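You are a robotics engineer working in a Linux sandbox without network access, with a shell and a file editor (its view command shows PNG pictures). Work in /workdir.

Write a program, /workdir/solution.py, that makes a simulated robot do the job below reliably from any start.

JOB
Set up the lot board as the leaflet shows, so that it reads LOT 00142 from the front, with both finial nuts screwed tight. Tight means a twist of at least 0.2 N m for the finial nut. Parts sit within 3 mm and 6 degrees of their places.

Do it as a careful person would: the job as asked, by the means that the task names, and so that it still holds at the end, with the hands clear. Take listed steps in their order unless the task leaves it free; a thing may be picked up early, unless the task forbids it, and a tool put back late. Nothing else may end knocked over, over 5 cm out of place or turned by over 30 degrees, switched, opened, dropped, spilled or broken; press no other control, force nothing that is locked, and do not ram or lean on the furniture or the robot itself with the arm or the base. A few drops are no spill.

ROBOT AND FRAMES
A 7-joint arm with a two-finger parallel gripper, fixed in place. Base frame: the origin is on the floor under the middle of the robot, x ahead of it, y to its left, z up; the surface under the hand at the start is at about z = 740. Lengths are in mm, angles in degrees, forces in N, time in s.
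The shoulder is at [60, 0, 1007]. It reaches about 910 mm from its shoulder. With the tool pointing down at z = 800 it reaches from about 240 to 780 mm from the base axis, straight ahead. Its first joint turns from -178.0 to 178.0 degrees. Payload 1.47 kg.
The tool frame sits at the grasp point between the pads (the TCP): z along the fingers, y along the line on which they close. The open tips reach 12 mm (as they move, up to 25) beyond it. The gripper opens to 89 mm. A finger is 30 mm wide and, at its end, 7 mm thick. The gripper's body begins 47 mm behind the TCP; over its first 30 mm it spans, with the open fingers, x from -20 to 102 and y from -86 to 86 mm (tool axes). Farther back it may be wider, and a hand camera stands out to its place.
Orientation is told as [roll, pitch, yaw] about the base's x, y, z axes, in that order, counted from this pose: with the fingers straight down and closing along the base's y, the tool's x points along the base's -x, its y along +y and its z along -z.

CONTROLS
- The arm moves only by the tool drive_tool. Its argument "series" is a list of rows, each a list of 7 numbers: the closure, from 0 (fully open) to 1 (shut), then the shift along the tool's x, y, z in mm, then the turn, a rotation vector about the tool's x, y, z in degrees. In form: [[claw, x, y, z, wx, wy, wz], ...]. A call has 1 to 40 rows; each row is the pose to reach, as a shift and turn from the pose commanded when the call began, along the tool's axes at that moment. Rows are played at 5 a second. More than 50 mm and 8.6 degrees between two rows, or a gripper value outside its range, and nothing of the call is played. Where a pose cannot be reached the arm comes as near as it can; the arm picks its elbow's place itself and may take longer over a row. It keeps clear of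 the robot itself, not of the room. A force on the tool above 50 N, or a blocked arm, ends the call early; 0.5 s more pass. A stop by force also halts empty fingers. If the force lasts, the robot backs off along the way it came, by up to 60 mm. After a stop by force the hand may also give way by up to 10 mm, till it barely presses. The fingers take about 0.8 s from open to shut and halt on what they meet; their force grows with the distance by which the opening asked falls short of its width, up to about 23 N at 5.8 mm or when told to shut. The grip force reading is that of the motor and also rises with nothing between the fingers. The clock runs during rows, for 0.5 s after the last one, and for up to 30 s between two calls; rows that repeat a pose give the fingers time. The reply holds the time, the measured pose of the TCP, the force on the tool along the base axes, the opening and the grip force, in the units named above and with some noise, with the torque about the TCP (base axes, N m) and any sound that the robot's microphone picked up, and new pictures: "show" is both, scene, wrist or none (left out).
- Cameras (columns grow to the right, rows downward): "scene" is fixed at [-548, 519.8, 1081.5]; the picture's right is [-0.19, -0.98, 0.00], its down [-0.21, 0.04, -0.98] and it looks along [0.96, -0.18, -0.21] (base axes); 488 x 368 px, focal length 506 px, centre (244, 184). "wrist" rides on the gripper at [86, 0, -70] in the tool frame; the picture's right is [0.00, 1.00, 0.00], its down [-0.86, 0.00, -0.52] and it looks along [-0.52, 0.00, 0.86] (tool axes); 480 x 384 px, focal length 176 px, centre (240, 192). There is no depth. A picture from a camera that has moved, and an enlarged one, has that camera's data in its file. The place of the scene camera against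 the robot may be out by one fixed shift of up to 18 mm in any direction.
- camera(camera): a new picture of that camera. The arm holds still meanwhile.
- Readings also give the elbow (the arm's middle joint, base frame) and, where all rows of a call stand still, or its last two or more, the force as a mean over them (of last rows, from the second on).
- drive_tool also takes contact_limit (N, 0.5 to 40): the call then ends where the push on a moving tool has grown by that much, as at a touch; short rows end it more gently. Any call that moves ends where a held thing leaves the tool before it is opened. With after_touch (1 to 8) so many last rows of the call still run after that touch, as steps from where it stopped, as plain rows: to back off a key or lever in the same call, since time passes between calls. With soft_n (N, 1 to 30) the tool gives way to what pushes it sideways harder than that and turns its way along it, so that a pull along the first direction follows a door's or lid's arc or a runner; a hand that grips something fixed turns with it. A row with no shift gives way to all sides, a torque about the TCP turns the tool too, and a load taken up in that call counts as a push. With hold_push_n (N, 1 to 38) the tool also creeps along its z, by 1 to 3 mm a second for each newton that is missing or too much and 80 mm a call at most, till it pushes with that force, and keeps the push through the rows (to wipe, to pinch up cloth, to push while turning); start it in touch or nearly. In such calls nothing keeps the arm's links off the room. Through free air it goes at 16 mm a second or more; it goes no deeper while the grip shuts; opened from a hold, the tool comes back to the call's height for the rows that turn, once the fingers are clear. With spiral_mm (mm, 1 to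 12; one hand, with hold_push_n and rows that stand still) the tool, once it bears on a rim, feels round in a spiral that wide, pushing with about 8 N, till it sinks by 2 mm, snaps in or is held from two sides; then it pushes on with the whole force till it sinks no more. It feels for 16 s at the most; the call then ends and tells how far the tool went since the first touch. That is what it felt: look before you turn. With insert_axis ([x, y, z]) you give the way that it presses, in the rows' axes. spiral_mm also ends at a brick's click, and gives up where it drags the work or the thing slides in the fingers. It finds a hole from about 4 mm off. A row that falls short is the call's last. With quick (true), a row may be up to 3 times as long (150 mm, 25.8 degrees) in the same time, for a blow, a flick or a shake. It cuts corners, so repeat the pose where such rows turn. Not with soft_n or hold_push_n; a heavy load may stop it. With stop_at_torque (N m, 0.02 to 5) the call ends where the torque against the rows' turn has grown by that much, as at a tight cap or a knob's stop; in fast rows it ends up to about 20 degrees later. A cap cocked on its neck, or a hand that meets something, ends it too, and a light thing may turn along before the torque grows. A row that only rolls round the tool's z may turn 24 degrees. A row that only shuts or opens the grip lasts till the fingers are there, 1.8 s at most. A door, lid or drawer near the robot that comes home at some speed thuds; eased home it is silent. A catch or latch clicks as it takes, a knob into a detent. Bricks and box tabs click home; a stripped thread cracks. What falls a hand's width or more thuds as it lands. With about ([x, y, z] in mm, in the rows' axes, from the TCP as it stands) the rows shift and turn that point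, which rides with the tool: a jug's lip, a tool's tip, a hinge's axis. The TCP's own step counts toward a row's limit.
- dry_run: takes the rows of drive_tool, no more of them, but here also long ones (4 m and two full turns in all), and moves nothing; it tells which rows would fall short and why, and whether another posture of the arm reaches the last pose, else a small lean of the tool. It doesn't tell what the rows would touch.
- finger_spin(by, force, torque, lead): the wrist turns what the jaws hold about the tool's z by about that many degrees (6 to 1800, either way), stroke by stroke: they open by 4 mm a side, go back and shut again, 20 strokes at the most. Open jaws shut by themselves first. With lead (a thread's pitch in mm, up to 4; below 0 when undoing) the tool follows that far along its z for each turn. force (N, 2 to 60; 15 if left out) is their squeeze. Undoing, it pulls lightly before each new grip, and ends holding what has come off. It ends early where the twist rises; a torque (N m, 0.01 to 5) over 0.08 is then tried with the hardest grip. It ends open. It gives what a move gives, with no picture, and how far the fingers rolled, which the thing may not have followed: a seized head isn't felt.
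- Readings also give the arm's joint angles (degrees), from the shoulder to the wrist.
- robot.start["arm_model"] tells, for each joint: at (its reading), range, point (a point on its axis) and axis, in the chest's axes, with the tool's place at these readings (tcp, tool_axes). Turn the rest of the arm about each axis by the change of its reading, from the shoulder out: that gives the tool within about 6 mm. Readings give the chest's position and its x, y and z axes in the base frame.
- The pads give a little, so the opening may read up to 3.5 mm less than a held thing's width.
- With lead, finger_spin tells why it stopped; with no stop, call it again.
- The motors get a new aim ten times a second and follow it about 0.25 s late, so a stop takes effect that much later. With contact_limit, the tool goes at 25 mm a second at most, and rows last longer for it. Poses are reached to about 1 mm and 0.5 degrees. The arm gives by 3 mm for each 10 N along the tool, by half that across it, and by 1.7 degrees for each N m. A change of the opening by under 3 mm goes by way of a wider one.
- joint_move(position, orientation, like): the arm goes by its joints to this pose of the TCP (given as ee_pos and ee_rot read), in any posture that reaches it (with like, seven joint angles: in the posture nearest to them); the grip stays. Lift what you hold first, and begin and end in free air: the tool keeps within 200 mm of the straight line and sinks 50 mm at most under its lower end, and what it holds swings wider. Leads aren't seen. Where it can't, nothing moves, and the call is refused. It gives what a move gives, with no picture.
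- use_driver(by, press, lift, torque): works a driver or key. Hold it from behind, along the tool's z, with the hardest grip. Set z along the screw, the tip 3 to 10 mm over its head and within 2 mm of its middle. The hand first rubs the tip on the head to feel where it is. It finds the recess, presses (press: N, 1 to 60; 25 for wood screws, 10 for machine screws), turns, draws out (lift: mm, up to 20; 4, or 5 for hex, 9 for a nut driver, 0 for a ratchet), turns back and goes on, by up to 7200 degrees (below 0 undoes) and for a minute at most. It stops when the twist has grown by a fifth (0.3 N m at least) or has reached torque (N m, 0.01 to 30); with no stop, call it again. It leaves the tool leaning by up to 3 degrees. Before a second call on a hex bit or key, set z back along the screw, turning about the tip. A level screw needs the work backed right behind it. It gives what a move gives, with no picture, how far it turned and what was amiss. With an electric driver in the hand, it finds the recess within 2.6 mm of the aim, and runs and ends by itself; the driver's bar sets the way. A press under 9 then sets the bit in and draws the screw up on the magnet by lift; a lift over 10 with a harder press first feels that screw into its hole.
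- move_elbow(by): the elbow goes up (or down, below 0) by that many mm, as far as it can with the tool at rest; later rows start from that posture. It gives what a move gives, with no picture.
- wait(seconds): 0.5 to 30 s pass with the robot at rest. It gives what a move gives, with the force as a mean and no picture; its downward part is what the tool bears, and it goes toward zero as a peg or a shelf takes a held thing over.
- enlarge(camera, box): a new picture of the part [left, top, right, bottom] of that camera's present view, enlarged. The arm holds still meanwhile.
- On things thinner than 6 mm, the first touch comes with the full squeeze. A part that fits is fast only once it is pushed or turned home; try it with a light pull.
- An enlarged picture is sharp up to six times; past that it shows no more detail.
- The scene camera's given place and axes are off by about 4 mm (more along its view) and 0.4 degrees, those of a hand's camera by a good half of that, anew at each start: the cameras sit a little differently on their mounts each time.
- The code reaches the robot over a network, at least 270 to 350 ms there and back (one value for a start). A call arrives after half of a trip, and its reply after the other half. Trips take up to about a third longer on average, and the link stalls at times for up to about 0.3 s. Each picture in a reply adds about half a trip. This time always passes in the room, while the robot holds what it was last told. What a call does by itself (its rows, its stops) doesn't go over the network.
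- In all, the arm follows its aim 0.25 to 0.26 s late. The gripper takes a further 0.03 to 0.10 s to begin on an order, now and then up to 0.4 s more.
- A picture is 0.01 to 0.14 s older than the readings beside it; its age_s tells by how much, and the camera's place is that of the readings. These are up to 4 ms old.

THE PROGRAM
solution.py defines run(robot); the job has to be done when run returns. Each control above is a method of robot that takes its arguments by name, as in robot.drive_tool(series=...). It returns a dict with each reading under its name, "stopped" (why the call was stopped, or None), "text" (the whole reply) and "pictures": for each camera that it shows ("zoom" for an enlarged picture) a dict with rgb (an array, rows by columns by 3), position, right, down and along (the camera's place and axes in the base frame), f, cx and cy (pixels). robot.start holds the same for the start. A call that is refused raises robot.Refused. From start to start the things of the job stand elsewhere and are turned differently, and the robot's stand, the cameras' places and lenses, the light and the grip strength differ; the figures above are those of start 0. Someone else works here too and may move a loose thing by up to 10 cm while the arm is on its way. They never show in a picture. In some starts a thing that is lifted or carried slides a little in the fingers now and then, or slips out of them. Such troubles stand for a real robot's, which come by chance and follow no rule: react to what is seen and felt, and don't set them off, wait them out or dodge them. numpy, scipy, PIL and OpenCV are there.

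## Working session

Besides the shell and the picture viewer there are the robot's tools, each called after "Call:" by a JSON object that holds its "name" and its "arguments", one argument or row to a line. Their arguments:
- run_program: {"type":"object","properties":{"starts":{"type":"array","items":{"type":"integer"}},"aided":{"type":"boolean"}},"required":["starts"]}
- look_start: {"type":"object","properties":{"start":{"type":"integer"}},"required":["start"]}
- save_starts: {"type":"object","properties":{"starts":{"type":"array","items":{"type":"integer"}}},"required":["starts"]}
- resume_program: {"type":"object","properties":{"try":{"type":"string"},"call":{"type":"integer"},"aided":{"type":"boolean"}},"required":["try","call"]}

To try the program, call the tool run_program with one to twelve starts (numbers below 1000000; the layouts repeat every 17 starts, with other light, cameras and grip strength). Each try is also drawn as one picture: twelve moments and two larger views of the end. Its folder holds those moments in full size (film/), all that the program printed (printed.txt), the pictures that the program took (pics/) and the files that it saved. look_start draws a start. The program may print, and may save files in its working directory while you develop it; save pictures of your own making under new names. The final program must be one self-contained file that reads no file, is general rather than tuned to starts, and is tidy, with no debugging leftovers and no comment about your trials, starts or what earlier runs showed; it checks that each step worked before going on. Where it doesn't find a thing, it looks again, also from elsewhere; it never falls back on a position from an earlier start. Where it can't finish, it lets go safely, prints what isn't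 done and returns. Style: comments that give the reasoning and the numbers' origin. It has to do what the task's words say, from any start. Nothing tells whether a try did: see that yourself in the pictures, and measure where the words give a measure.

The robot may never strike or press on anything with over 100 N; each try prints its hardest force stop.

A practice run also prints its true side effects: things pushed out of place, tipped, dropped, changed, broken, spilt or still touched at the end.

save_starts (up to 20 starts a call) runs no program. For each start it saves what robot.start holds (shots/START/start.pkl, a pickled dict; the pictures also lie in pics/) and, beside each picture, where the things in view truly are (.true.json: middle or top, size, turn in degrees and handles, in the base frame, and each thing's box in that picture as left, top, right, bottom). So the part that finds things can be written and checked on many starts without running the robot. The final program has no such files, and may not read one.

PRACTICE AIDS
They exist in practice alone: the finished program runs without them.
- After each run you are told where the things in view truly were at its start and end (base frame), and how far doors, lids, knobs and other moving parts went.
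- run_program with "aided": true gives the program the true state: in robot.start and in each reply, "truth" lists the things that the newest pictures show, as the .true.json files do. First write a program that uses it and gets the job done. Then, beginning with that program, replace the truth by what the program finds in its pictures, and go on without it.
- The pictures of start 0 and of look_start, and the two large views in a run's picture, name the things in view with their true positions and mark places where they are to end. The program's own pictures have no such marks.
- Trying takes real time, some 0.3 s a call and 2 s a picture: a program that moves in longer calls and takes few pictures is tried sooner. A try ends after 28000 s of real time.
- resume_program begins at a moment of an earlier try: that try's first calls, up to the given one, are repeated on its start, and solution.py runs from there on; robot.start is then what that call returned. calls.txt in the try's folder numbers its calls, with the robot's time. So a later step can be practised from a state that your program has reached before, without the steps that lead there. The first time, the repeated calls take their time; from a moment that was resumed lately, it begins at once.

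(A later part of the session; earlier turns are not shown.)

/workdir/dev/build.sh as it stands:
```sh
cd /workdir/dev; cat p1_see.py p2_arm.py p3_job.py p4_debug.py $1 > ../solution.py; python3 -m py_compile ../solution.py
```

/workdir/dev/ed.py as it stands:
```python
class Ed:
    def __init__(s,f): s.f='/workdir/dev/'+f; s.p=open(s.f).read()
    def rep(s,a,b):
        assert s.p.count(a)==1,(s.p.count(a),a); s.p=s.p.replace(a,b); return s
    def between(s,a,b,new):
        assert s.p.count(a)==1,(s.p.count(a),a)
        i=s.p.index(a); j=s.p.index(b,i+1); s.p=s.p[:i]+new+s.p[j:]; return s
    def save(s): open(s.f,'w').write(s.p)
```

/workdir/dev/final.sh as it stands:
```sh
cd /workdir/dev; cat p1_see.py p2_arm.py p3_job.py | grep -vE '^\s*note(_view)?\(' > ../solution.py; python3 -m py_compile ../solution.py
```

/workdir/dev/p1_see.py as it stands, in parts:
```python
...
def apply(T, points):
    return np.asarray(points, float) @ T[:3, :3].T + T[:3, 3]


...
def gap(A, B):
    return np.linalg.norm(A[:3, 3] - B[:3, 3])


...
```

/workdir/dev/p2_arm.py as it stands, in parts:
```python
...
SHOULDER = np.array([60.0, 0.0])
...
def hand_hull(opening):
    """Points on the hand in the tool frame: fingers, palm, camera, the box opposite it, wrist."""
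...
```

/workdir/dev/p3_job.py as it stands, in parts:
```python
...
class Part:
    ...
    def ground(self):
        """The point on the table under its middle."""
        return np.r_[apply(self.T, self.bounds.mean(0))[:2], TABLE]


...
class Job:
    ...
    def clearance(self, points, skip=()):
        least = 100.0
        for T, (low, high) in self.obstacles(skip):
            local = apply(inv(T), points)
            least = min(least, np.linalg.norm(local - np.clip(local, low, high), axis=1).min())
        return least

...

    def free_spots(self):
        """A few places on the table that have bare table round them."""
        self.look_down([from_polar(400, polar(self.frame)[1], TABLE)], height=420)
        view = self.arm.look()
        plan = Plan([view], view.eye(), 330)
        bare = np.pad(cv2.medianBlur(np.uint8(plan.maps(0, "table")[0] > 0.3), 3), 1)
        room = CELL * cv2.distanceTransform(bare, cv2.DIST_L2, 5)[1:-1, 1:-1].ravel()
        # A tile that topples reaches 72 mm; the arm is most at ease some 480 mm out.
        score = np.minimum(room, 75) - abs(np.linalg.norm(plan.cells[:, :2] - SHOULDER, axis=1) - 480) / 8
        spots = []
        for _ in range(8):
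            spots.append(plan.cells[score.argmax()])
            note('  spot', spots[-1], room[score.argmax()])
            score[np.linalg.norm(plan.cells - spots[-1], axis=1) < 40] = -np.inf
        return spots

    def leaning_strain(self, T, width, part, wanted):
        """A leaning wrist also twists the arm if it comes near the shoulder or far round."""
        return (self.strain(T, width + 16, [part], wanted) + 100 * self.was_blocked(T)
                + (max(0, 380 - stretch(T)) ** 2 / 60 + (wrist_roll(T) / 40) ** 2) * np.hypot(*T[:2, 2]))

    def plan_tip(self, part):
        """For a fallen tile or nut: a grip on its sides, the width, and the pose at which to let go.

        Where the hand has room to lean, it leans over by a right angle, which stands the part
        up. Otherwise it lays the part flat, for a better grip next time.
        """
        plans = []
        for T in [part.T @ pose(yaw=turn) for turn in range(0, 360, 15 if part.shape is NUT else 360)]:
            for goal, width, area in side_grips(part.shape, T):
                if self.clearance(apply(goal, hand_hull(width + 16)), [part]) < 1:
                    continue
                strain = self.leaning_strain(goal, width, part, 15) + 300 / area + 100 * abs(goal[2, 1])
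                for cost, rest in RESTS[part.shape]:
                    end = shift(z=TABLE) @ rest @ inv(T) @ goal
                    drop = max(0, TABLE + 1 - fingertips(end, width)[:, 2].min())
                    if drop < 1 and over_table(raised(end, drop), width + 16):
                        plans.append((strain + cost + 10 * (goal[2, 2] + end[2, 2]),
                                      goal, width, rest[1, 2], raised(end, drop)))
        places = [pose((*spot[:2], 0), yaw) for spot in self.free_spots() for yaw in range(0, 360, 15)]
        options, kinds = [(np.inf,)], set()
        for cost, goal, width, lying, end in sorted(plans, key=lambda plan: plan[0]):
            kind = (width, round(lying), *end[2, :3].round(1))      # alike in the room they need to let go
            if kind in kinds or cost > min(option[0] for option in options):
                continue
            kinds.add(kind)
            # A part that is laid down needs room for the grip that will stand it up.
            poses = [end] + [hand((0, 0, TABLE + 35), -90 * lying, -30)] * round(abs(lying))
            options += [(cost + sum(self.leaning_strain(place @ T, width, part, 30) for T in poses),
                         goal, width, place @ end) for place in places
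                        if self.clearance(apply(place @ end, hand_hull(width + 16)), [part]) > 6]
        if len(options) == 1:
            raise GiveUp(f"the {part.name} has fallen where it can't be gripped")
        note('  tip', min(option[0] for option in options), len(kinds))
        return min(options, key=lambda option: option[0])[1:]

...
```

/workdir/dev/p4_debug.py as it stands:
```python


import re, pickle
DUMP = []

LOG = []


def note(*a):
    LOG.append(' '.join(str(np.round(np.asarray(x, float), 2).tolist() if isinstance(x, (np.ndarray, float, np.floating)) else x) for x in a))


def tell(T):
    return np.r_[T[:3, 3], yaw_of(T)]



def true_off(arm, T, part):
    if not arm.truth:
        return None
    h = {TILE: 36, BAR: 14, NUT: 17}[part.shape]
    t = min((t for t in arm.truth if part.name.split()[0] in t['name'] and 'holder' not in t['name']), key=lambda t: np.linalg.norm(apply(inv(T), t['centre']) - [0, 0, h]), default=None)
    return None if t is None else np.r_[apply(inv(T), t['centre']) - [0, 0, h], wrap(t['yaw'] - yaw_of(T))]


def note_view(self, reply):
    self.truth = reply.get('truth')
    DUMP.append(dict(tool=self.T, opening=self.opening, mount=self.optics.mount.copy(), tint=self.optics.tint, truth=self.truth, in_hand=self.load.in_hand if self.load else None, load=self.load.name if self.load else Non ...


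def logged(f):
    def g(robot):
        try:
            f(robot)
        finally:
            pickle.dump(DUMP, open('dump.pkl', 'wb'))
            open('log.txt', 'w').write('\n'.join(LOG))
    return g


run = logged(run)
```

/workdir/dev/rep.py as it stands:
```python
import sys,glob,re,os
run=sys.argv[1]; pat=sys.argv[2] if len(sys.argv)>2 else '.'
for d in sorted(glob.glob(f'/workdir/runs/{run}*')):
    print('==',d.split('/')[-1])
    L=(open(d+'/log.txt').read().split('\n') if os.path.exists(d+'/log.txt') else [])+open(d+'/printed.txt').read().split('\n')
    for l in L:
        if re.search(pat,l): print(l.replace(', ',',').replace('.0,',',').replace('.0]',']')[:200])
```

```bash
cd /workdir; cp dev/p3_job.py dev/p3_b062.py; python3 - <<'E'
import sys; sys.path.insert(0,'dev')
from ed import Ed
e=Ed('p3_job.py')
e.rep('''    def free_spots(self):
        """A few places on the table that have bare table round them."""''','''    def free_spots(self, near):
        """A few places that have bare table round them, as close to a point as may be."""''')
e.rep('''        score = np.minimum(room, 75) - abs(np.linalg.norm(plan.cells[:, :2] - SHOULDER, axis=1) - 480) / 8
        spots = []
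        for _ in range(8):''','''        score = (np.minimum(room, 75) - abs(np.linalg.norm(plan.cells[:, :2] - SHOULDER, axis=1) - 480) / 8
                 - np.linalg.norm(plan.cells - near, axis=1) / 40)
        spots = []
        for _ in range(10):''')
e.rep('''for spot in self.free_spots() for yaw''','''for spot in self.free_spots(part.ground()) for yaw''')
e.rep('''            options += [(cost + sum(self.leaning_strain(place @ T, width, part, 30) for T in poses),
                         goal, width, place @ end) for place in places
                        if self.clearance(apply(place @ end, hand_hull(width + 16)), [part]) > 6]''','''            options += [(cost + sum(self.leaning_strain(place @ T, width, part, 30) for T in poses)
                         + gap(goal, place @ end) / 20, goal, width, place @ end) for place in places
                        if self.clearance(apply(place @ end, hand_hull(width + 16)), [part]) > 6]''')
e.rep('''        up. Otherwise it lays the part flat, for a better grip next time.
''','''        up. Otherwise it lays the part flat, for a better grip next time. A short way is preferred,
        as it keeps the part over the table.
''')
e.rep('''note('  tip', min(option[0] for option in options), len(kinds))''','''note('  tip', min(option[0] for option in options), len(kinds), 'way', gap(*min(options, key=lambda option: option[0])[1::2]))''')
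e.save()
E
sh dev/build.sh e5.py && echo ok
```

```text
ok
```

Call:
{"name": "run_program", "arguments": {
  "starts": [175,74,80,88]
}}

```text
start 175: the program ran to its end; ended at 860 s after 322 calls; force stops 0; side effects: none; picture: runs/063_start175/film.png
truly, at the start (base frame, mm): lot board frame middle [419.0, 316.0, 809.0], turned 141.0 degrees; number zero tile middle [206.0, 569.0, 782.0], turned -25.0 degrees; number zero tile middle [738.0, 41.0, 782.0], turned -35.0 degrees; number one tile middle [601.0, 139.0, 782.0], turned -35.0 degrees; number four tile middle [155.0, 592.0, 782.0], turned -25.0 degrees; number two tile middle [647.0, 106.0, 782.0], turned -35.0 degrees; header bar middle [544.0, 377.0, 754.0], turned -45.0 degrees; finial nut middle [347.0, 220.0, 757.0], turned -157.0 degrees; finial nut middle [479.0, 106.0, 757.0], turned -156.0 degrees; number nine tile middle [692.0, 74.0, 782.0], turned -35.0 degrees; tile holder middle [670.0, 90.0, 752.0], turned -35.0 degrees
truly, at the end (base frame, mm): lot board frame middle [419.0, 316.0, 809.0], turned 141.0 degrees; number zero tile middle [458.0, 285.0, 800.0], turned 141.0 degrees; number zero tile middle [496.0, 253.0, 800.0], turned 141.0 degrees; number one tile middle [601.0, 139.0, 782.0], turned -35.0 degrees; number four tile middle [155.0, 593.0, 782.0], turned -25.0 degrees; number two tile middle [647.0, 106.0, 782.0], turned -35.0 degrees; header bar middle [544.0, 377.0, 754.0], turned -45.0 degrees; finial nut middle [348.0, 220.0, 757.0], turned -157.0 degrees; finial nut middle [479.0, 106.0, 757.0], turned -156.0 degrees
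all rounds done

start 74: the program ran to its end; ended at 1126 s after 436 calls; force stops 0; side effects: none; picture: runs/063_start74/film.png
truly, at the start (base frame, mm): lot board frame middle [427.0, -126.0, 809.0], turned -93.0 degrees; number zero tile middle [459.0, 162.0, 782.0], turned -72.0 degrees; number zero tile middle [479.0, -551.0, 782.0], turned -114.0 degrees; number one tile middle [548.0, -397.0, 782.0], turned -114.0 degrees; number four tile middle [442.0, 216.0, 782.0], turned -72.0 degrees; number two tile middle [525.0, -448.0, 782.0], turned -114.0 degrees; header bar middle [264.0, -286.0, 754.0], turned -98.0 degrees; finial nut middle [321.0, 51.0, 757.0], turned 93.0 degrees; finial nut middle [357.0, -402.0, 757.0], turned 60.0 degrees; number nine tile middle [502.0, -500.0, 782.0], turned -114.0 degrees
truly, at the end (base frame, mm): lot board frame middle [427.0, -126.0, 809.0], turned -93.0 degrees; number zero tile middle [430.0, -76.0, 800.0], turned -93.0 degrees; number zero tile middle [433.0, -26.0, 800.0], turned -93.0 degrees; number one tile middle [427.0, -126.0, 800.0], turned -93.0 degrees; number four tile middle [424.0, -175.0, 800.0], turned -93.0 degrees; number two tile middle [525.0, -449.0, 782.0], turned -114.0 degrees; header bar middle [264.0, -286.0, 754.0], turned -98.0 degrees; finial nut middle [321.0, 51.0, 757.0], turned 93.0 degrees; finial nut middle [357.0, -402.0, 757.0], turned 60.0 degrees
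all rounds done

start 80: the program ran to its end; ended at 530 s after 209 calls; force stops 0; side effects: none; picture: runs/063_start80/film.png
truly, at the start (base frame, mm): lot board frame middle [408.0, 355.0, 809.0], turned -41.0 degrees; number zero tile middle [225.0, 579.0, 782.0], turned -35.0 degrees; number zero tile middle [690.0, 94.0, 782.0], turned -50.0 degrees; number one tile middle [582.0, 222.0, 782.0], turned -50.0 degrees; number four tile middle [179.0, 611.0, 782.0], turned -35.0 degrees; number two tile middle [618.0, 179.0, 782.0], turned -50.0 degrees; header bar middle [387.0, 216.0, 754.0], turned -43.0 degrees; finial nut middle [156.0, 458.0, 757.0], turned 59.0 degrees; finial nut middle [587.0, 102.0, 757.0], turned 132.0 degrees; number nine tile middle [654.0, 136.0, 782.0], turned -50.0 degrees; tile holder middle [636.0, 158.0, 752.0], turned -50.0 degrees; leaflet middle [652.0, 429.0, 873.0], turned -29.0 degrees
truly, at the end (base frame, mm): lot board frame middle [408.0, 355.0, 809.0], turned -41.0 degrees; number zero tile middle [370.0, 387.0, 800.0], turned -41.0 degrees; number zero tile middle [333.0, 420.0, 800.0], turned -42.0 degrees; number one tile middle [582.0, 222.0, 782.0], turned -50.0 degrees; number four tile middle [179.0, 611.0, 782.0], turned -35.0 degrees; number two tile middle [618.0, 179.0, 782.0], turned -50.0 degrees; header bar middle [387.0, 216.0, 754.0], turned -43.0 degrees; finial nut middle [156.0, 458.0, 757.0], turned 59.0 degrees; finial nut middle [587.0, 102.0, 757.0], turned 132.0 degrees
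all rounds done

start 88: the program ran to its end; ended at 1258 s after 496 calls; force stops 0; side effects: none; picture: runs/063_start88/film.png
truly, at the start (base frame, mm): lot board frame middle [356.0, 376.0, 809.0], turned -41.0 degrees; number zero tile middle [291.0, 623.0, 782.0], turned -49.0 degrees; number zero tile middle [657.0, 129.0, 782.0], turned -26.0 degrees; number one tile middle [505.0, 202.0, 782.0], turned -26.0 degrees; number four tile middle [255.0, 666.0, 782.0], turned -49.0 degrees; number two tile middle [556.0, 178.0, 782.0], turned -26.0 degrees; header bar middle [276.0, 279.0, 754.0], turned -52.0 degrees; finial nut middle [111.0, 414.0, 757.0], turned 115.0 degrees; finial nut middle [470.0, 90.0, 757.0], turned 137.0 degrees; number nine tile middle [606.0, 154.0, 782.0], turned -26.0 degrees; tile holder middle [581.0, 166.0, 752.0], turned -26.0 degrees
truly, at the end (base frame, mm): lot board frame middle [356.0, 376.0, 809.0], turned -41.0 degrees; number zero tile middle [318.0, 409.0, 800.0], turned -41.0 degrees; number zero tile middle [281.0, 441.0, 800.0], turned -41.0 degrees; number one tile middle [356.0, 375.0, 800.0], turned -41.0 degrees; number four tile middle [255.0, 666.0, 782.0], turned -49.0 degrees; number two tile middle [556.0, 178.0, 782.0], turned -26.0 degrees; header bar middle [275.0, 279.0, 754.0], turned -52.0 degrees; finial nut middle [111.0, 414.0, 757.0], turned 115.0 degrees; finial nut middle [470.0, 90.0, 757.0], turned 137.0 degrees
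all rounds done
```

```bash
cd /workdir; python3 dev/rep.py 063 'tip |FORCED|TROUBLE|DROP' ; sh dev/final.sh; python3 dev/lint.py; cp solution.py dev/final_v2.py; md5sum solution.py; diff dev/final_v1.py solution.py
```

```text
== 063_start175
FORCED tile 0 13 44 [303.37,502.77,916.9,-81.6] 186.5
  tip 95.11 5 way 205.68
  tip 11.06 3 way 102.45
FORCED tile 0 11 23 [380.23,308.42,916,173.84] 452.1
  tip 192.25 1 way 287.89
  tip 15.0 1 way 179.3
TROUBLE the tile 0 was in the fingers' way [537.8,7.9,772.4,120.2] 593.8
  tip 8.42 1 way 70.32
DROP 664.5 [490.2,11.9,890,-90.1]
TROUBLE the tile 0 slipped out of the fingers [490.2,11.9,890,-90.1] 664.5
  tip 23.18 3 way 96.41
== 063_start74
FORCED tile 4 13 16 [424.78,-175.83,915,-93.4] 327.0
  tip 18.74 2 way 92.79
FORCED tile 4 7 13 [439.04,-172.11,915.9,-100.3] 461.1
  tip 128.59 6 way 184.15
  tip 12.1 3 way 107.81
TROUBLE the tile 4 wasn't between the fingers [539.1,-180.7,769.5,-90.7] 618.9
  tip 266.53 5 way 166.88
DROP 709.2 [557.1,-117.8,775.1,179.03]
TROUBLE the tile 4 slipped out of the fingers [557.1,-117.8,775.1,179.03] 709.2
  tip 288.8 5 way 110.69
  tip 12.96 2 way 110.08
  tip 157.62 3 way 88.08
  tip 21.01 3 way 90.93
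== 063_start80
FORCED tile 0 6 10 [369.13,391.69,917,-41] 175.8
  tip -7.18 1 way 91.49
FORCED tile 0 10 23 [385.38,450.38,914.8,-1.1] 344.7
  tip 8.49 5 way 175.41
== 063_start88
FORCED tile 1 3 9 [400.11,344.68,914.84,-37] 234.7
  tip 168.18 5 way 567.39
  tip 116.3 2 way 58.96
  tip 117.31 3 way 63.26
  tip 111.06 1 way 504.04
TROUBLE the arm fell short of a pose [309,491.5,956.7,-144.62] 580.6
  tip 84.77 1 way 71.26
FORCED tile 1 10 16 [333.75,392.74,915.5,-35.5] 750.9
  tip 218.52 1 way 217.36
  tip 8.18 2 way 98.61
  tip 4.15 3 way 57.01
DROP 1004.9 [155.4,481.1,852.6,-75.17]
TROUBLE the tile 1 slipped out of the fingers [155.4,481.1,852.6,-75.17] 1004.9
  tip 112.67 1 way 101.31
  tip 3.86 1 way 50.91
word 514 The bands start 9 mm out, as side faces show there when seen at a slant.
word 2208 def run(robot):
never used run
attrs unread set() 2222 lines
5171286ef5d96c8dd4f6af812fa601b0  solution.py
1737,1738c1737,1738
<     def free_spots(self):
<         """A few places on the table that have bare table round them."""
---
>     def free_spots(self, near):
>         """A few places that have bare table round them, as close to a point as may be."""
1745c1745,1746
<         score = np.minimum(room, 75) - abs(np.linalg.norm(plan.cells[:, :2] - SHOULDER, axis=1) - 480) / 8
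---
>         score = (np.minimum(room, 75) - abs(np.linalg.norm(plan.cells[:, :2] - SHOULDER, axis=1) - 480) / 8
>                  - np.linalg.norm(plan.cells - near, axis=1) / 40)
1747c1748
<         for _ in range(8):
---
>         for _ in range(10):
1761c1762,1763
<         up. Otherwise it lays the part flat, for a better grip next time.
---
>         up. Otherwise it lays the part flat, for a better grip next time. A short way is preferred,
>         as it keeps the part over the table.
1775c1777
<         places = [pose((*spot[:2], 0), yaw) for spot in self.free_spots() for yaw in range(0, 360, 15)]
---
>         places = [pose((*spot[:2], 0), yaw) for spot in self.free_spots(part.ground()) for yaw in range(0, 360, 15)]
1784,1785c1786,1787
<             options += [(cost + sum(self.leaning_strain(place @ T, width, part, 30) for T in poses),
<                          goal, width, place @ end) for place in places
---
>             options += [(cost + sum(self.leaning_strain(place @ T, width, part, 30) for T in poses)
>                          + gap(goal, place @ end) / 20, goal, width, place @ end) for place in places
```

```bash
cd /workdir; for s in 175 74 88; do echo == $s; grep -v "spot\|^  patches" runs/063_start$s/log.txt | grep -n -B9 -A5 "^DROP" | cut -c1-200; done; grep -n "CORES" -A3 dev/p1_see.py | head -20
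```

```text
== 175
63-  tip 15.0 1 way 179.3
64-TROUBLE the tile 0 was in the fingers' way [537.8, 7.9, 772.4, 120.2] 593.8
65-  loose [564.66, 5.22, 741.95] [-0.01, 1.0, 0.01] 0.91 0.99
66-  examine tile 0 [564.66, 5.22, 741.95] [-0.01, 1.0, 0.01] true None
67-  face [0.35, 1.64, 0.89]
68-  tip 8.42 1 way 70.32
69-  gripped 39.9 [-0.17, 0.37, 0.18, -0.11, 0.0, -0.19] [0.0, 0.0, -0.4]
70-  joints [7.1, 34.2, -18.6, 100.3, 34.2, 72.4, 30.9] true None
71-STOP stopped in row 7: the held thing left the tool; the commanded pose is now the measured one [490.2, 11.9, 890.0, -90.1] 0.2 664.5
72:DROP 664.5 [490.2, 11.9, 890.0, -90.1]
73-TROUBLE the tile 0 slipped out of the fingers [490.2, 11.9, 890.0, -90.1] 664.5
74-stand up [83.9, -70.9, -96.9, 125.7, -13.4, 58.9, -92.0] 405.43
75-  loose [498.88, 58.19, 742.58] [-0.01, -1.0, 0.0] 0.78 0.98
76-  examine tile 0 [498.88, 58.19, 742.58] [-0.01, -1.0, 0.0] true None
77-  face [0.78, 1.38, 0.35]
== 74
146-  loose [542.85, -153.22, 765.03] [-0.04, 0.05, 1.0] 0.07 0.38
147-  loose [517.87, -154.69, 800.09] [0.07, -0.05, 1.0] 0.06 0.21
148-  loose [535.14, -157.62, 779.46] [0.13, -0.05, 0.99] 0.04 0.45
149-  loose [573.58, -118.26, 743.11] [0.01, 1.0, 0.04] 0.78 1.0
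150-  examine tile 4 [573.58, -118.26, 743.11] [0.01, 1.0, 0.04] true None
151-  face [0.01, 0.01, 0.35]
152-  tip 266.53 5 way 166.88
153-  gripped 31.4 [4.6, 0.72, -6.92, 0.15, 0.7, 0.19] [-2.6, 0.6, 13.2]
154-STOP stopped in row 4: the held thing left the tool; the commanded pose is now the measured one [557.1, -117.8, 775.1, 179.03] 0.1 709.2
155:DROP 709.2 [557.1, -117.8, 775.1, 179.03]
156-TROUBLE the tile 4 slipped out of the fingers [557.1, -117.8, 775.1, 179.03] 709.2
157-  loose [582.13, -105.74, 743.32] [-0.01, 1.0, 0.01] 0.71 0.97
158-  examine tile 4 [582.13, -105.74, 743.32] [-0.01, 1.0, 0.01] true None
159-  face [0.35, 0.03, 0.05]
160-  tip 288.8 5 way 110.69
== 88
158-  joints [93.5, 50.5, -4.9, 71.9, -23.0, 74.6, -51.5] true None
159-  joints [99.2, 28.9, 2.0, 120.4, -77.3, 63.3, 145.0] [-0.3, -0.19, -0.37, -0.03, -0.1, -0.1] 40.1 [-0.6, -0.1, -0.1]
160-  loose [135.92, 508.34, 742.48] [0.01, 1.0, 0.01] 0.84 0.64
161-  examine tile 1 [135.92, 508.34, 742.48] [0.01, 1.0, 0.01] true None
162-  face [0.35, 0.12, 0.25]
163-  tip 4.15 3 way 57.01
164-  gripped 39.8 [0.26, 0.36, -0.02, 0.04, 0.0, -0.04] [-0.5, -0.7, -0.4]
165-  joints [86.7, 24.3, 13.1, 122.4, -69.4, 54.8, 136.5] true None
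166-STOP stopped in row 13: the held thing left the tool; the commanded pose is now the measured one [155.4, 481.1, 852.6, -75.17] 0.2 1004.9
167:DROP 1004.9 [155.4, 481.1, 852.6, -75.17]
168-TROUBLE the tile 1 slipped out of the fingers [155.4, 481.1, 852.6, -75.17] 1004.9
169-  loose [163.75, 458.38, 775.78] [0.0, -0.0, 1.0] 0.89 0.95
170-  examine tile 1 [163.75, 458.38, 775.78] [0.0, -0.0, 1.0] true None
171-  face [0.02, 0.05, 0.2, 0.44]
172-  tip 112.67 1 way 101.31
722:CORES = {TILE: lattice(np.arange(-19.5, 20), np.arange(-2.5, 3), np.arange(0.5, TILE_H)),
723-         NUT: lattice(np.arange(-12.5, 13), np.arange(-1.5, 2), np.arange(1.5, 16))}
724-ON_EDGE = pose((-TILE_H / 2, 0, TILE_W / 2), pitch=90)
725-# The ways a part can stand: its shape and pose then, and its top's height, length and width.
--
822:        body = apply(T, CORES[shape])
823-        body = body[np.any([view.shows(body) for view in views], 0)]
824:        if len(body) < len(CORES[shape]) / 2:
825-            continue
826-        colour = share(views, body[np.argsort(body[:, 2])[-500:]], material)       # shade tints its sides
827-        note('  loose', apply(T, shape.hull.mean(0)), T[2, :3], support, colour)
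```

Call:
{"name": "run_program", "arguments": {
  "starts": [176,177,178,179,180,181,182,183,184,185,186,187]
}}

```text
start 176: the program ran to its end; ended at 1031 s after 324 calls; force stops 0; side effects: none; picture: runs/064_start176/film.png
truly, at the start (base frame, mm): lot board frame middle [427.0, -126.0, 809.0], turned -93.0 degrees; number zero tile middle [459.0, 162.0, 782.0], turned -72.0 degrees; number zero tile middle [479.0, -551.0, 782.0], turned -114.0 degrees; number one tile middle [548.0, -397.0, 782.0], turned -114.0 degrees; number four tile middle [442.0, 216.0, 782.0], turned -72.0 degrees; number two tile middle [525.0, -448.0, 782.0], turned -114.0 degrees; header bar middle [264.0, -286.0, 754.0], turned -98.0 degrees; finial nut middle [321.0, 51.0, 757.0], turned 93.0 degrees; finial nut middle [357.0, -402.0, 757.0], turned 60.0 degrees; number seven tile middle [476.0, 109.0, 782.0], turned -72.0 degrees; tile holder middle [459.0, 162.0, 752.0], turned -72.0 degrees; leaflet middle [703.0, -167.0, 873.0], turned -90.0 degrees
truly, at the end (base frame, mm): lot board frame middle [426.0, -126.0, 809.0], turned -93.0 degrees; number zero tile middle [429.0, -75.0, 800.0], turned -93.0 degrees; number one tile middle [426.0, -125.0, 800.0], turned -93.0 degrees; number four tile middle [423.0, -176.0, 800.0], turned -93.0 degrees; number two tile middle [421.0, -226.0, 800.0], turned -93.0 degrees; header bar middle [427.0, -126.0, 852.0], turned -93.0 degrees; finial nut middle [434.0, 16.0, 883.0], turned -43.0 degrees; finial nut middle [419.0, -268.0, 883.0], turned -165.0 degrees
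Done: the board reads LOT 00142, and both finial nuts are tight.

start 177: the program ran to its end; ended at 973 s after 319 calls; force stops 0; side effects: none; picture: runs/064_start177/film.png
truly, at the start (base frame, mm): lot board frame middle [334.0, 440.0, 809.0], turned -58.0 degrees; number zero tile middle [65.0, 629.0, 782.0], turned -13.0 degrees; number zero tile middle [537.0, 93.0, 782.0], turned -55.0 degrees; number one tile middle [439.0, 229.0, 782.0], turned -55.0 degrees; number four tile middle [11.0, 642.0, 782.0], turned -13.0 degrees; number two tile middle [472.0, 184.0, 782.0], turned -55.0 degrees; header bar middle [207.0, 403.0, 754.0], turned 133.0 degrees; finial nut middle [-1.0, 466.0, 757.0], turned -65.0 degrees; finial nut middle [337.0, 221.0, 757.0], turned 43.0 degrees; number nine tile middle [504.0, 138.0, 782.0], turned -55.0 degrees; tile holder middle [488.0, 161.0, 752.0], turned -55.0 degrees; leaflet middle [549.0, 521.0, 873.0], turned -41.0 degrees
truly, at the end (base frame, mm): lot board frame middle [333.0, 440.0, 809.0], turned -58.0 degrees; number zero tile middle [308.0, 482.0, 800.0], turned -58.0 degrees; number zero tile middle [281.0, 525.0, 800.0], turned -58.0 degrees; number one tile middle [333.0, 440.0, 800.0], turned -58.0 degrees; number four tile middle [359.0, 398.0, 800.0], turned -58.0 degrees; number two tile middle [386.0, 355.0, 800.0], turned -58.0 degrees; header bar middle [334.0, 439.0, 852.0], turned -58.0 degrees; finial nut middle [259.0, 561.0, 883.0], turned 130.0 degrees; finial nut middle [408.0, 319.0, 883.0], turned 129.0 degrees
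Done: the board reads LOT 00142, and both finial nuts are tight.

start 178: the program ran to its end; ended at 1001 s after 324 calls; force stops 0; side effects: none; picture: runs/064_start178/film.png
truly, at the start (base frame, mm): lot board frame middle [506.0, -123.0, 809.0], turned -89.0 degrees; number zero tile middle [469.0, 187.0, 782.0], turned -85.0 degrees; number zero tile middle [536.0, -525.0, 782.0], turned -69.0 degrees; number one tile middle [475.0, -369.0, 782.0], turned -69.0 degrees; number four tile middle [464.0, 243.0, 782.0], turned -85.0 degrees; number two tile middle [496.0, -421.0, 782.0], turned -69.0 degrees; header bar middle [383.0, -63.0, 754.0], turned 96.0 degrees; finial nut middle [329.0, 124.0, 757.0], turned -179.0 degrees; finial nut middle [290.0, -249.0, 757.0], turned -173.0 degrees; number nine tile middle [516.0, -473.0, 782.0], turned -69.0 degrees; tile holder middle [506.0, -447.0, 752.0], turned -69.0 degrees
truly, at the end (base frame, mm): lot board frame middle [506.0, -123.0, 809.0], turned -89.0 degrees; number zero tile middle [505.0, -74.0, 800.0], turned -89.0 degrees; number zero tile middle [505.0, -23.0, 800.0], turned -89.0 degrees; number one tile middle [506.0, -123.0, 800.0], turned -89.0 degrees; number four tile middle [507.0, -173.0, 800.0], turned -89.0 degrees; number two tile middle [507.0, -223.0, 800.0], turned -89.0 degrees; header bar middle [506.0, -124.0, 852.0], turned -89.0 degrees; finial nut middle [504.0, 19.0, 883.0], turned 17.0 degrees; finial nut middle [508.0, -265.0, 883.0], turned -53.0 degrees
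Done: the board reads LOT 00142, and both finial nuts are tight.

start 179: the program ran to its end; ended at 1018 s after 336 calls; force stops 0; side effects: none; picture: runs/064_start179/film.png
truly, at the start (base frame, mm): lot board frame middle [457.0, 414.0, 809.0], turned -41.0 degrees; number zero tile middle [193.0, 584.0, 782.0], turned -42.0 degrees; number zero tile middle [694.0, 100.0, 782.0], turned -64.0 degrees; number one tile middle [620.0, 251.0, 782.0], turned -64.0 degrees; number four tile middle [151.0, 622.0, 782.0], turned -42.0 degrees; number two tile middle [645.0, 200.0, 782.0], turned -64.0 degrees; header bar middle [341.0, 268.0, 754.0], turned -39.0 degrees; finial nut middle [246.0, 442.0, 757.0], turned 154.0 degrees; finial nut middle [489.0, 113.0, 757.0], turned 61.0 degrees
truly, at the end (base frame, mm): lot board frame middle [457.0, 414.0, 809.0], turned -41.0 degrees; number zero tile middle [419.0, 447.0, 800.0], turned -41.0 degrees; number zero tile middle [381.0, 479.0, 800.0], turned -41.0 degrees; number one tile middle [456.0, 415.0, 800.0], turned -41.0 degrees; number four tile middle [495.0, 381.0, 800.0], turned -41.0 degrees; number two tile middle [533.0, 349.0, 800.0], turned -41.0 degrees; header bar middle [457.0, 415.0, 852.0], turned -41.0 degrees; finial nut middle [349.0, 507.0, 883.0], turned 2.0 degrees; finial nut middle [565.0, 322.0, 883.0], turned 169.0 degrees
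Trying again: the finial nut has moved.
Done: the board reads LOT 00142, and both finial nuts are tight.

start 180: the program ran to its end; ended at 1048 s after 341 calls; force stops 0; side effects: none; picture: runs/064_start180/film.png
truly, at the start (base frame, mm): lot board frame middle [345.0, 434.0, 809.0], turned -61.0 degrees; number zero tile middle [110.0, 660.0, 782.0], turned -69.0 degrees; number zero tile middle [631.0, 111.0, 782.0], turned -68.0 degrees; number one tile middle [569.0, 267.0, 782.0], turned -68.0 degrees; number four tile middle [90.0, 713.0, 782.0], turned -69.0 degrees; number two tile middle [590.0, 215.0, 782.0], turned -68.0 degrees; header bar middle [247.0, 329.0, 754.0], turned 138.0 degrees; finial nut middle [87.0, 539.0, 757.0], turned -12.0 degrees; finial nut middle [437.0, 167.0, 757.0], turned 157.0 degrees; number nine tile middle [610.0, 163.0, 782.0], turned -68.0 degrees; tile holder middle [600.0, 189.0, 752.0], turned -68.0 degrees; leaflet middle [464.0, 654.0, 873.0], turned -36.0 degrees
truly, at the end (base frame, mm): lot board frame middle [345.0, 434.0, 809.0], turned -61.0 degrees; number zero tile middle [321.0, 478.0, 800.0], turned -61.0 degrees; number zero tile middle [297.0, 521.0, 800.0], turned -61.0 degrees; number one tile middle [345.0, 434.0, 800.0], turned -61.0 degrees; number four tile middle [369.0, 390.0, 800.0], turned -61.0 degrees; number two tile middle [393.0, 346.0, 800.0], turned -61.0 degrees; header bar middle [345.0, 435.0, 852.0], turned -61.0 degrees; finial nut middle [277.0, 559.0, 883.0], turned 49.0 degrees; finial nut middle [413.0, 310.0, 883.0], turned -128.0 degrees
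Trying again: the tile 0 has moved.
Done: the board reads LOT 00142, and both finial nuts are tight.

start 181: the program ran to its end; ended at 1159 s after 329 calls; force stops 0; side effects: none; picture: runs/064_start181/film.png
truly, at the start (base frame, mm): lot board frame middle [370.0, 463.0, 809.0], turned -51.0 degrees; number zero tile middle [94.0, 663.0, 782.0], turned -29.0 degrees; number zero tile middle [662.0, 171.0, 782.0], turned -39.0 degrees; number one tile middle [532.0, 278.0, 782.0], turned -39.0 degrees; number four tile middle [45.0, 690.0, 782.0], turned -29.0 degrees; number two tile middle [575.0, 242.0, 782.0], turned -39.0 degrees; header bar middle [283.0, 366.0, 754.0], turned 125.0 degrees; finial nut middle [149.0, 387.0, 757.0], turned 91.0 degrees; finial nut middle [379.0, 169.0, 757.0], turned -154.0 degrees; number nine tile middle [619.0, 207.0, 782.0], turned -39.0 degrees; tile holder middle [597.0, 225.0, 752.0], turned -39.0 degrees
truly, at the end (base frame, mm): lot board frame middle [368.0, 461.0, 809.0], turned -51.0 degrees; number zero tile middle [336.0, 500.0, 800.0], turned -51.0 degrees; number zero tile middle [305.0, 539.0, 800.0], turned -51.0 degrees; number one tile middle [368.0, 461.0, 800.0], turned -51.0 degrees; number four tile middle [399.0, 422.0, 800.0], turned -51.0 degrees; number two tile middle [431.0, 383.0, 800.0], turned -51.0 degrees; header bar middle [369.0, 461.0, 852.0], turned -51.0 degrees; finial nut middle [279.0, 572.0, 883.0], turned -52.0 degrees; finial nut middle [457.0, 351.0, 883.0], turned -73.0 degrees
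Done: the board reads LOT 00142, and both finial nuts are tight.

start 182: the program ran to its end; ended at 1079 s after 315 calls; force stops 0; side effects: none; picture: runs/064_start182/film.png
truly, at the start (base frame, mm): lot board frame middle [408.0, 355.0, 809.0], turned -41.0 degrees; number zero tile middle [225.0, 579.0, 782.0], turned -35.0 degrees; number zero tile middle [690.0, 94.0, 782.0], turned -50.0 degrees; number one tile middle [582.0, 222.0, 782.0], turned -50.0 degrees; number four tile middle [179.0, 611.0, 782.0], turned -35.0 degrees; number two tile middle [618.0, 179.0, 782.0], turned -50.0 degrees; header bar middle [387.0, 216.0, 754.0], turned -43.0 degrees; finial nut middle [156.0, 458.0, 757.0], turned 59.0 degrees; finial nut middle [587.0, 102.0, 757.0], turned 132.0 degrees; number nine tile middle [654.0, 136.0, 782.0], turned -50.0 degrees
truly, at the end (base frame, mm): lot board frame middle [406.0, 354.0, 809.0], turned -42.0 degrees; number zero tile middle [369.0, 387.0, 800.0], turned -42.0 degrees; number zero tile middle [332.0, 420.0, 800.0], turned -42.0 degrees; number one tile middle [406.0, 354.0, 800.0], turned -42.0 degrees; number four tile middle [444.0, 320.0, 800.0], turned -42.0 degrees; number two tile middle [480.0, 287.0, 800.0], turned -42.0 degrees; header bar middle [407.0, 354.0, 852.0], turned -42.0 degrees; finial nut middle [300.0, 448.0, 883.0], turned -73.0 degrees; finial nut middle [512.0, 259.0, 883.0], turned 24.0 degrees
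Done: the board reads LOT 00142, and both finial nuts are tight.

start 183: the program ran to its end; ended at 998 s after 334 calls; force stops 0; side effects: none; picture: runs/064_start183/film.png
truly, at the start (base frame, mm): lot board frame middle [444.0, 278.0, 809.0], turned 147.0 degrees; number zero tile middle [270.0, 548.0, 782.0], turned -33.0 degrees; number zero tile middle [711.0, -67.0, 782.0], turned -64.0 degrees; number one tile middle [636.0, 83.0, 782.0], turned -64.0 degrees; number four tile middle [223.0, 579.0, 782.0], turned -33.0 degrees; number two tile middle [661.0, 33.0, 782.0], turned -64.0 degrees; header bar middle [370.0, 119.0, 754.0], turned -40.0 degrees; finial nut middle [193.0, 320.0, 757.0], turned -129.0 degrees; finial nut middle [513.0, -41.0, 757.0], turned 109.0 degrees; number seven tile middle [317.0, 517.0, 782.0], turned -33.0 degrees; tile holder middle [270.0, 548.0, 752.0], turned -33.0 degrees
truly, at the end (base frame, mm): lot board frame middle [444.0, 278.0, 809.0], turned 147.0 degrees; number zero tile middle [487.0, 250.0, 800.0], turned 147.0 degrees; number zero tile middle [529.0, 223.0, 800.0], turned 147.0 degrees; number one tile middle [444.0, 277.0, 800.0], turned 147.0 degrees; number four tile middle [402.0, 304.0, 800.0], turned 147.0 degrees; header bar middle [445.0, 278.0, 852.0], turned 147.0 degrees; finial nut middle [325.0, 354.0, 883.0], turned 108.0 degrees; finial nut middle [563.0, 201.0, 883.0], turned -119.0 degrees
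Done: the board reads LOT 00142, and both finial nuts are tight.

start 184: the program ran to its end; ended at 978 s after 330 calls; force stops 0; side effects: none; picture: runs/064_start184/film.png
truly, at the start (base frame, mm): lot board frame middle [408.0, 433.0, 809.0], turned -52.0 degrees; number zero tile middle [200.0, 628.0, 782.0], turned -62.0 degrees; number zero tile middle [692.0, 107.0, 782.0], turned -65.0 degrees; number one tile middle [621.0, 259.0, 782.0], turned -65.0 degrees; number four tile middle [174.0, 677.0, 782.0], turned -62.0 degrees; number two tile middle [644.0, 209.0, 782.0], turned -65.0 degrees; header bar middle [347.0, 322.0, 754.0], turned 129.0 degrees; finial nut middle [148.0, 522.0, 757.0], turned 111.0 degrees; finial nut middle [476.0, 140.0, 757.0], turned 62.0 degrees; number nine tile middle [668.0, 158.0, 782.0], turned -65.0 degrees; tile holder middle [656.0, 183.0, 752.0], turned -65.0 degrees
truly, at the end (base frame, mm): lot board frame middle [408.0, 433.0, 809.0], turned -52.0 degrees; number zero tile middle [377.0, 472.0, 800.0], turned -52.0 degrees; number zero tile middle [346.0, 511.0, 800.0], turned -52.0 degrees; number one tile middle [407.0, 433.0, 800.0], turned -52.0 degrees; number four tile middle [438.0, 393.0, 800.0], turned -52.0 degrees; number two tile middle [468.0, 354.0, 800.0], turned -52.0 degrees; header bar middle [407.0, 433.0, 852.0], turned -52.0 degrees; finial nut middle [320.0, 545.0, 883.0], turned -137.0 degrees; finial nut middle [495.0, 321.0, 883.0], turned 160.0 degrees
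Done: the board reads LOT 00142, and both finial nuts are tight.

start 185: the program ran to its end; ended at 1319 s after 465 calls; force stops 0; side effects: none; picture: runs/064_start185/film.png
truly, at the start (base frame, mm): lot board frame middle [440.0, 326.0, 809.0], turned -36.0 degrees; number zero tile middle [179.0, 481.0, 782.0], turned -28.0 degrees; number zero tile middle [727.0, -2.0, 782.0], turned -37.0 degrees; number one tile middle [593.0, 100.0, 782.0], turned -37.0 degrees; number four tile middle [129.0, 507.0, 782.0], turned -28.0 degrees; number two tile middle [637.0, 66.0, 782.0], turned -37.0 degrees; header bar middle [334.0, 209.0, 754.0], turned -62.0 degrees; finial nut middle [138.0, 321.0, 757.0], turned 149.0 degrees; finial nut middle [447.0, 31.0, 757.0], turned 165.0 degrees; number seven tile middle [229.0, 455.0, 782.0], turned -28.0 degrees; tile holder middle [179.0, 481.0, 752.0], turned -28.0 degrees
truly, at the end (base frame, mm): lot board frame middle [440.0, 326.0, 809.0], turned -36.0 degrees; number zero tile middle [400.0, 354.0, 800.0], turned -36.0 degrees; number zero tile middle [359.0, 384.0, 800.0], turned -36.0 degrees; number one tile middle [440.0, 326.0, 800.0], turned -36.0 degrees; number four tile middle [481.0, 296.0, 800.0], turned -36.0 degrees; number two tile middle [521.0, 267.0, 800.0], turned -36.0 degrees; header bar middle [441.0, 326.0, 852.0], turned -36.0 degrees; finial nut middle [325.0, 409.0, 883.0], turned 24.0 degrees; finial nut middle [555.0, 242.0, 883.0], turned 107.0 degrees
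Trying again: the finial nut has moved.
Trying again: the finial nut slipped out of the fingers.
Trying again: the finial nut slipped out of the fingers.
Trying again: the finial nut slipped out of the fingers.
Trying again: the finial nut slipped out of the fingers.
Trying again: the finial nut slipped out of the fingers.
Done: the board reads LOT 00142, and both finial nuts are tight.

start 186: the program ran to its end; ended at 1035 s after 331 calls; force stops 0; side effects: none; picture: runs/064_start186/film.png
truly, at the start (base frame, mm): lot board frame middle [355.0, 469.0, 809.0], turned 132.0 degrees; number zero tile middle [172.0, 674.0, 782.0], turned -53.0 degrees; number zero tile middle [703.0, 216.0, 782.0], turned -15.0 degrees; number one tile middle [541.0, 260.0, 782.0], turned -15.0 degrees; number four tile middle [139.0, 719.0, 782.0], turned -53.0 degrees; number two tile middle [595.0, 245.0, 782.0], turned -15.0 degrees; header bar middle [267.0, 367.0, 754.0], turned -48.0 degrees; finial nut middle [97.0, 528.0, 757.0], turned 120.0 degrees; finial nut middle [482.0, 304.0, 757.0], turned 135.0 degrees; number seven tile middle [206.0, 629.0, 782.0], turned -53.0 degrees; tile holder middle [172.0, 674.0, 752.0], turned -53.0 degrees
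truly, at the end (base frame, mm): lot board frame middle [355.0, 468.0, 809.0], turned 132.0 degrees; number zero tile middle [388.0, 431.0, 800.0], turned 132.0 degrees; number zero tile middle [422.0, 395.0, 800.0], turned 132.0 degrees; number one tile middle [355.0, 468.0, 800.0], turned 132.0 degrees; number four tile middle [322.0, 505.0, 800.0], turned 133.0 degrees; number two tile middle [288.0, 542.0, 800.0], turned 132.0 degrees; header bar middle [355.0, 469.0, 852.0], turned 132.0 degrees; finial nut middle [259.0, 573.0, 883.0], turned -33.0 degrees; finial nut middle [450.0, 363.0, 883.0], turned -63.0 degrees
Done: the board reads LOT 00142, and both finial nuts are tight.

start 187: the program ran to its end; ended at 979 s after 318 calls; force stops 0; side effects: none; picture: runs/064_start187/film.png
truly, at the start (base frame, mm): lot board frame middle [366.0, 342.0, 809.0], turned -50.0 degrees; number zero tile middle [120.0, 545.0, 782.0], turned -60.0 degrees; number zero tile middle [678.0, 37.0, 782.0], turned -39.0 degrees; number one tile middle [547.0, 143.0, 782.0], turned -39.0 degrees; number four tile middle [92.0, 593.0, 782.0], turned -60.0 degrees; number two tile middle [591.0, 108.0, 782.0], turned -39.0 degrees; header bar middle [310.0, 187.0, 754.0], turned 137.0 degrees; finial nut middle [170.0, 348.0, 757.0], turned 166.0 degrees; finial nut middle [516.0, 51.0, 757.0], turned 148.0 degrees; number seven tile middle [149.0, 496.0, 782.0], turned -60.0 degrees; tile holder middle [120.0, 545.0, 752.0], turned -60.0 degrees
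truly, at the end (base frame, mm): lot board frame middle [366.0, 341.0, 809.0], turned -50.0 degrees; number zero tile middle [334.0, 380.0, 800.0], turned -50.0 degrees; number zero tile middle [302.0, 418.0, 800.0], turned -50.0 degrees; number one tile middle [365.0, 342.0, 800.0], turned -51.0 degrees; number four tile middle [397.0, 302.0, 800.0], turned -50.0 degrees; number two tile middle [429.0, 265.0, 800.0], turned -50.0 degrees; header bar middle [366.0, 341.0, 852.0], turned -50.0 degrees; finial nut middle [275.0, 451.0, 883.0], turned 31.0 degrees; finial nut middle [456.0, 232.0, 883.0], turned -68.0 degrees
Done: the board reads LOT 00142, and both finial nuts are tight.
```

```bash
cd /workdir; md5sum solution.py dev/final_v2.py
for s in 176 183 185; do echo $s; ls runs/064_start$s/pics | grep zoom.png | tr '\n' ' ' | sed 's/_zoom.png//g'; echo; done; cut -c1-40 runs/064_start185/calls.txt | sed -n 255,420p | awk '{printf "%s:%s:%s  ", $1,$2,substr($4,1,3)}'
```

```text
5171286ef5d96c8dd4f6af812fa601b0  solution.py
5171286ef5d96c8dd4f6af812fa601b0  dev/final_v2.py
176
006 009 011 014 017 018 020 021 028 029 031 032 035 038 044 053 054 075 079 088 100 101 118 120 125 134 135 154 156 161 173 174 189 191 196 205 206 223 226 227 228 229 232 234 236 238 243 255 256 273 276 280 288 292 293 294 325 327 331 335 340 341 342 372 
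183
006 009 011 014 015 017 018 022 023 026 027 030 033 039 053 054 077 080 085 095 096 115 118 123 136 137 157 159 163 177 178 196 199 203 213 214 229 233 234 235 236 238 240 243 246 250 264 265 284 286 291 299 304 305 306 332 335 339 347 351 352 353 382 
185
006 009 011 014 015 017 018 022 023 026 027 030 032 040 049 050 069 072 077 086 087 107 110 114 128 129 145 148 152 161 162 181 183 188 196 197 212 215 216 217 218 220 223 225 227 231 241 242 261 265 269 276 281 282 283 314 316 320 324 326 328 330 333 335 339 343 349 351 353 356 358 360 364 372 379 381 383 385 387 394 403 405 407 409 411 424 433 435 437 439 442 451 459 461 463 465 468 470 474 482 486 487 488 516 
255:549.2:dri  256:598.8:fin  257:599.9:dri  258:648.8:fin  259:649.8:dri  260:698.5:fin  261:699.6:dri  262:711.9:fin  263:713.6:dri  264:715.5:dri  265:717.7:dri  266:718.8:dri  267:721.6:dri  268:722.7:dri  269:725.1:dri  270:726.4:dri  271:733.9:dri  272:736.7:dri  273:737.0:enl  274:745.4:dri  275:745.8:enl  276:748.3:dri  277:750.8:dri  278:757.4:dri  279:757.8:enl  280:760.2:dri  281:762.2:dri  282:764.1:dri  283:764.5:enl  284:767.0:dri  285:767.4:enl  286:769.7:dri  287:770.0:enl  288:772.2:dri  289:772.7:enl  290:781.5:dri  291:781.9:enl  292:788.3:dri  293:788.6:enl  294:791.3:dri  295:793.3:dri  296:799.9:dri  297:800.2:enl  298:801.5:dri  299:803.9:dri  300:806.1:dri  301:806.4:enl  302:808.8:dri  303:810.9:dri  304:813.4:dri  305:814.6:dri  306:816.7:dri  307:817.1:enl  308:819.6:dri  309:820.0:enl  310:822.2:dri  311:822.5:enl  312:825.1:dri  313:825.5:enl  314:834.2:dri  315:834.6:enl  316:841.0:dri  317:841.4:enl  318:844.1:dri  319:845.8:dri  320:852.4:dri  321:852.8:enl  322:854.1:dri  323:855.1:dri  324:856.2:dri  325:858.7:dri  326:859.7:dri  327:860.8:dri  328:862.9:dri  329:863.2:enl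  330:865.4:dri  331:867.5:dri  332:870.8:dri  333:873.3:dri  334:875.3:dri  335:875.7:enl  336:878.6:dri  337:879.0:enl  338:881.5:dri  339:881.9:enl  340:884.3:dri  341:884.6:enl  342:894.1:dri  343:894.5:enl  344:898.6:dri  345:902.9:dri  346:909.3:dri  347:910.4:dri  348:913.0:dri  349:915.0:dri  350:915.3:enl  351:917.7:dri  352:919.8:dri  353:924.4:dri  354:932.7:dri  355:935.2:dri  356:937.4:dri  357:939.6:dri  358:940.0:enl  359:943.5:dri  360:943.8:enl  361:946.8:dri  362:947.1:enl  363:949.6:dri  364:950.0:enl  365:959.4:dri  366:959.8:enl  367:963.3:dri  368:970.8:dri  369:974.3:dri  370:980.8:dri  371:982.0:dri  372:984.5:dri  373:985.7:dri  374:986.8:dri  375:988.1:dri  376:989.2:dri  377:991.2:dri  378:991.6:enl  379:993.7:dri  380:995.8:dri  381:1001.1:dri  382:1003.7:dri  383:1005.5:dri  384:1007.1:dri  385:1009.6:joi  386:1012.6:dri  387:1013.0:enl  388:1015.1:dri  389:1015.4:enl  390:1017.8:dri  391:1018.1:enl  392:1020.5:dri  393:1020.9:enl  394:1030.8:dri  395:1031.1:enl  396:1034.2:dri  397:1042.0:dri  398:1048.7:dri  399:1049.7:dri  400:1052.3:dri  401:1053.3:dri  402:1054.4:dri  403:1056.5:dri  404:1056.9:enl  405:1059.0:dri  406:1061.0:dri  407:1063.5:dri  408:1065.4:dri  409:1067.5:dri  410:1070.5:joi  411:1075.6:dri  412:1076.0:enl  413:1078.5:dri  414:1078.8:enl  415:1081.6:dri  416:1082.0:enl  417:1085.0:dri  418:1085.4:enl  419:1093.2:dri  420:1093.5:enl  
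```

View /workdir/runs/064_start185/film.png

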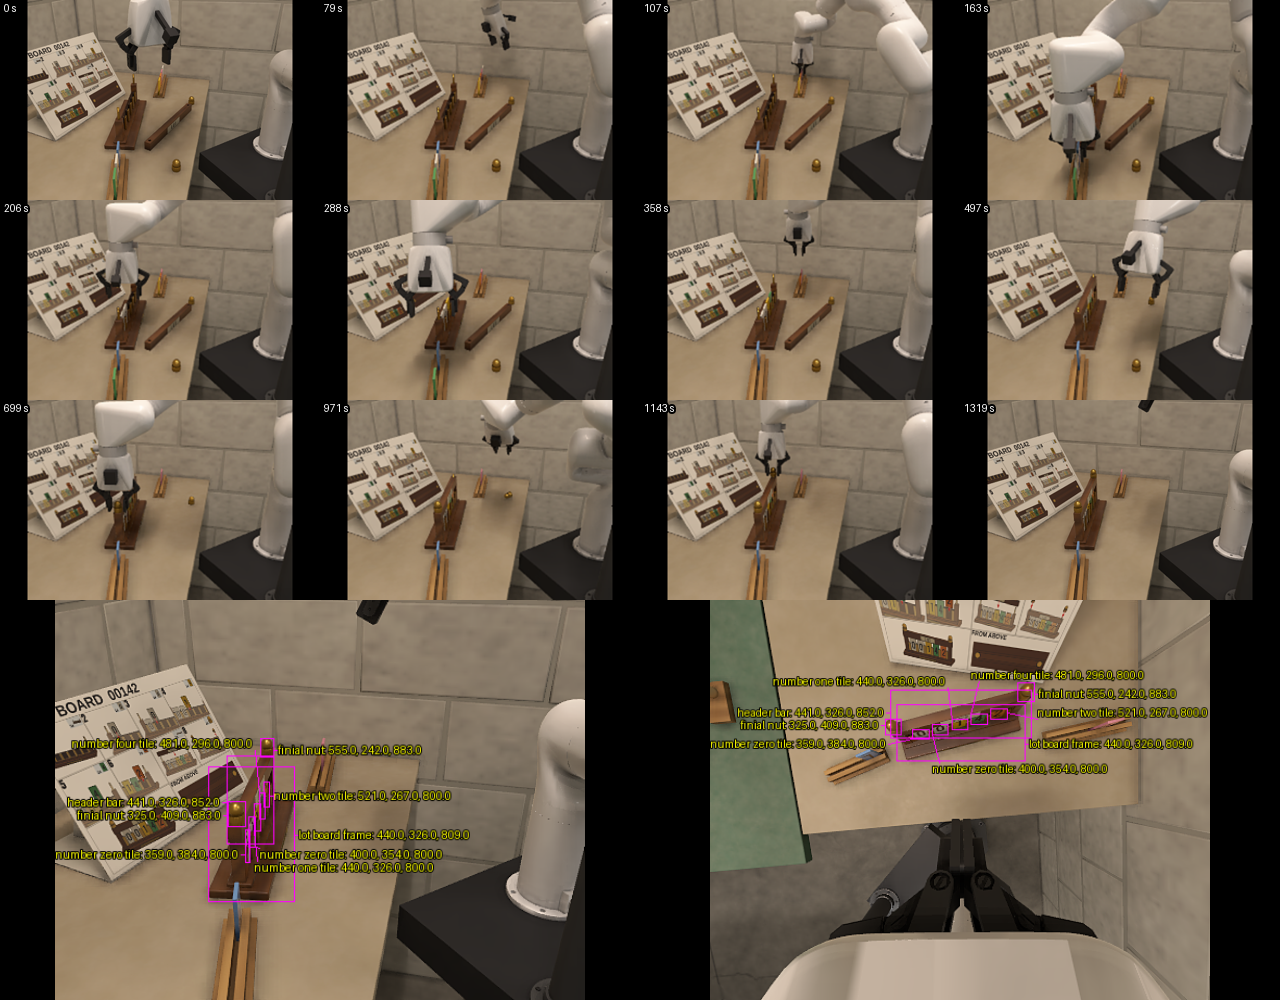

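```bash
cd /workdir; python3 - <<'E'
from PIL import Image, ImageDraw
import glob, json, numpy as np
fs=[f for f in sorted(glob.glob('runs/064_start185/pics/*zoom.png')) if 335<=int(f.split('/')[-1][:3])<=488]
W,H=200,160
n=len(fs); cols=7
im=Image.new('RGB',(W*cols,H*((n+cols-1)//cols)))
for i,f in enumerate(fs):
    a=Image.open(f).convert('RGB').resize((W,H)); d=ImageDraw.Draw(a); d.text((3,3),f.split('/')[-1][:3],fill=(255,0,0))
    im.paste(a,((i%cols)*W,(i//cols)*H))
im.save('tmp/a.png')
im=Image.new('RGB',(960,384))
for i,f in enumerate(['runs/064_start176/pics/223_zoom.png','runs/064_start183/pics/229_zoom.png']):
    im.paste(Image.open(f).convert('RGB').resize((480,384)),(480*i,0))
im.save('tmp/b.png')
E
```

```text
(no output)
```

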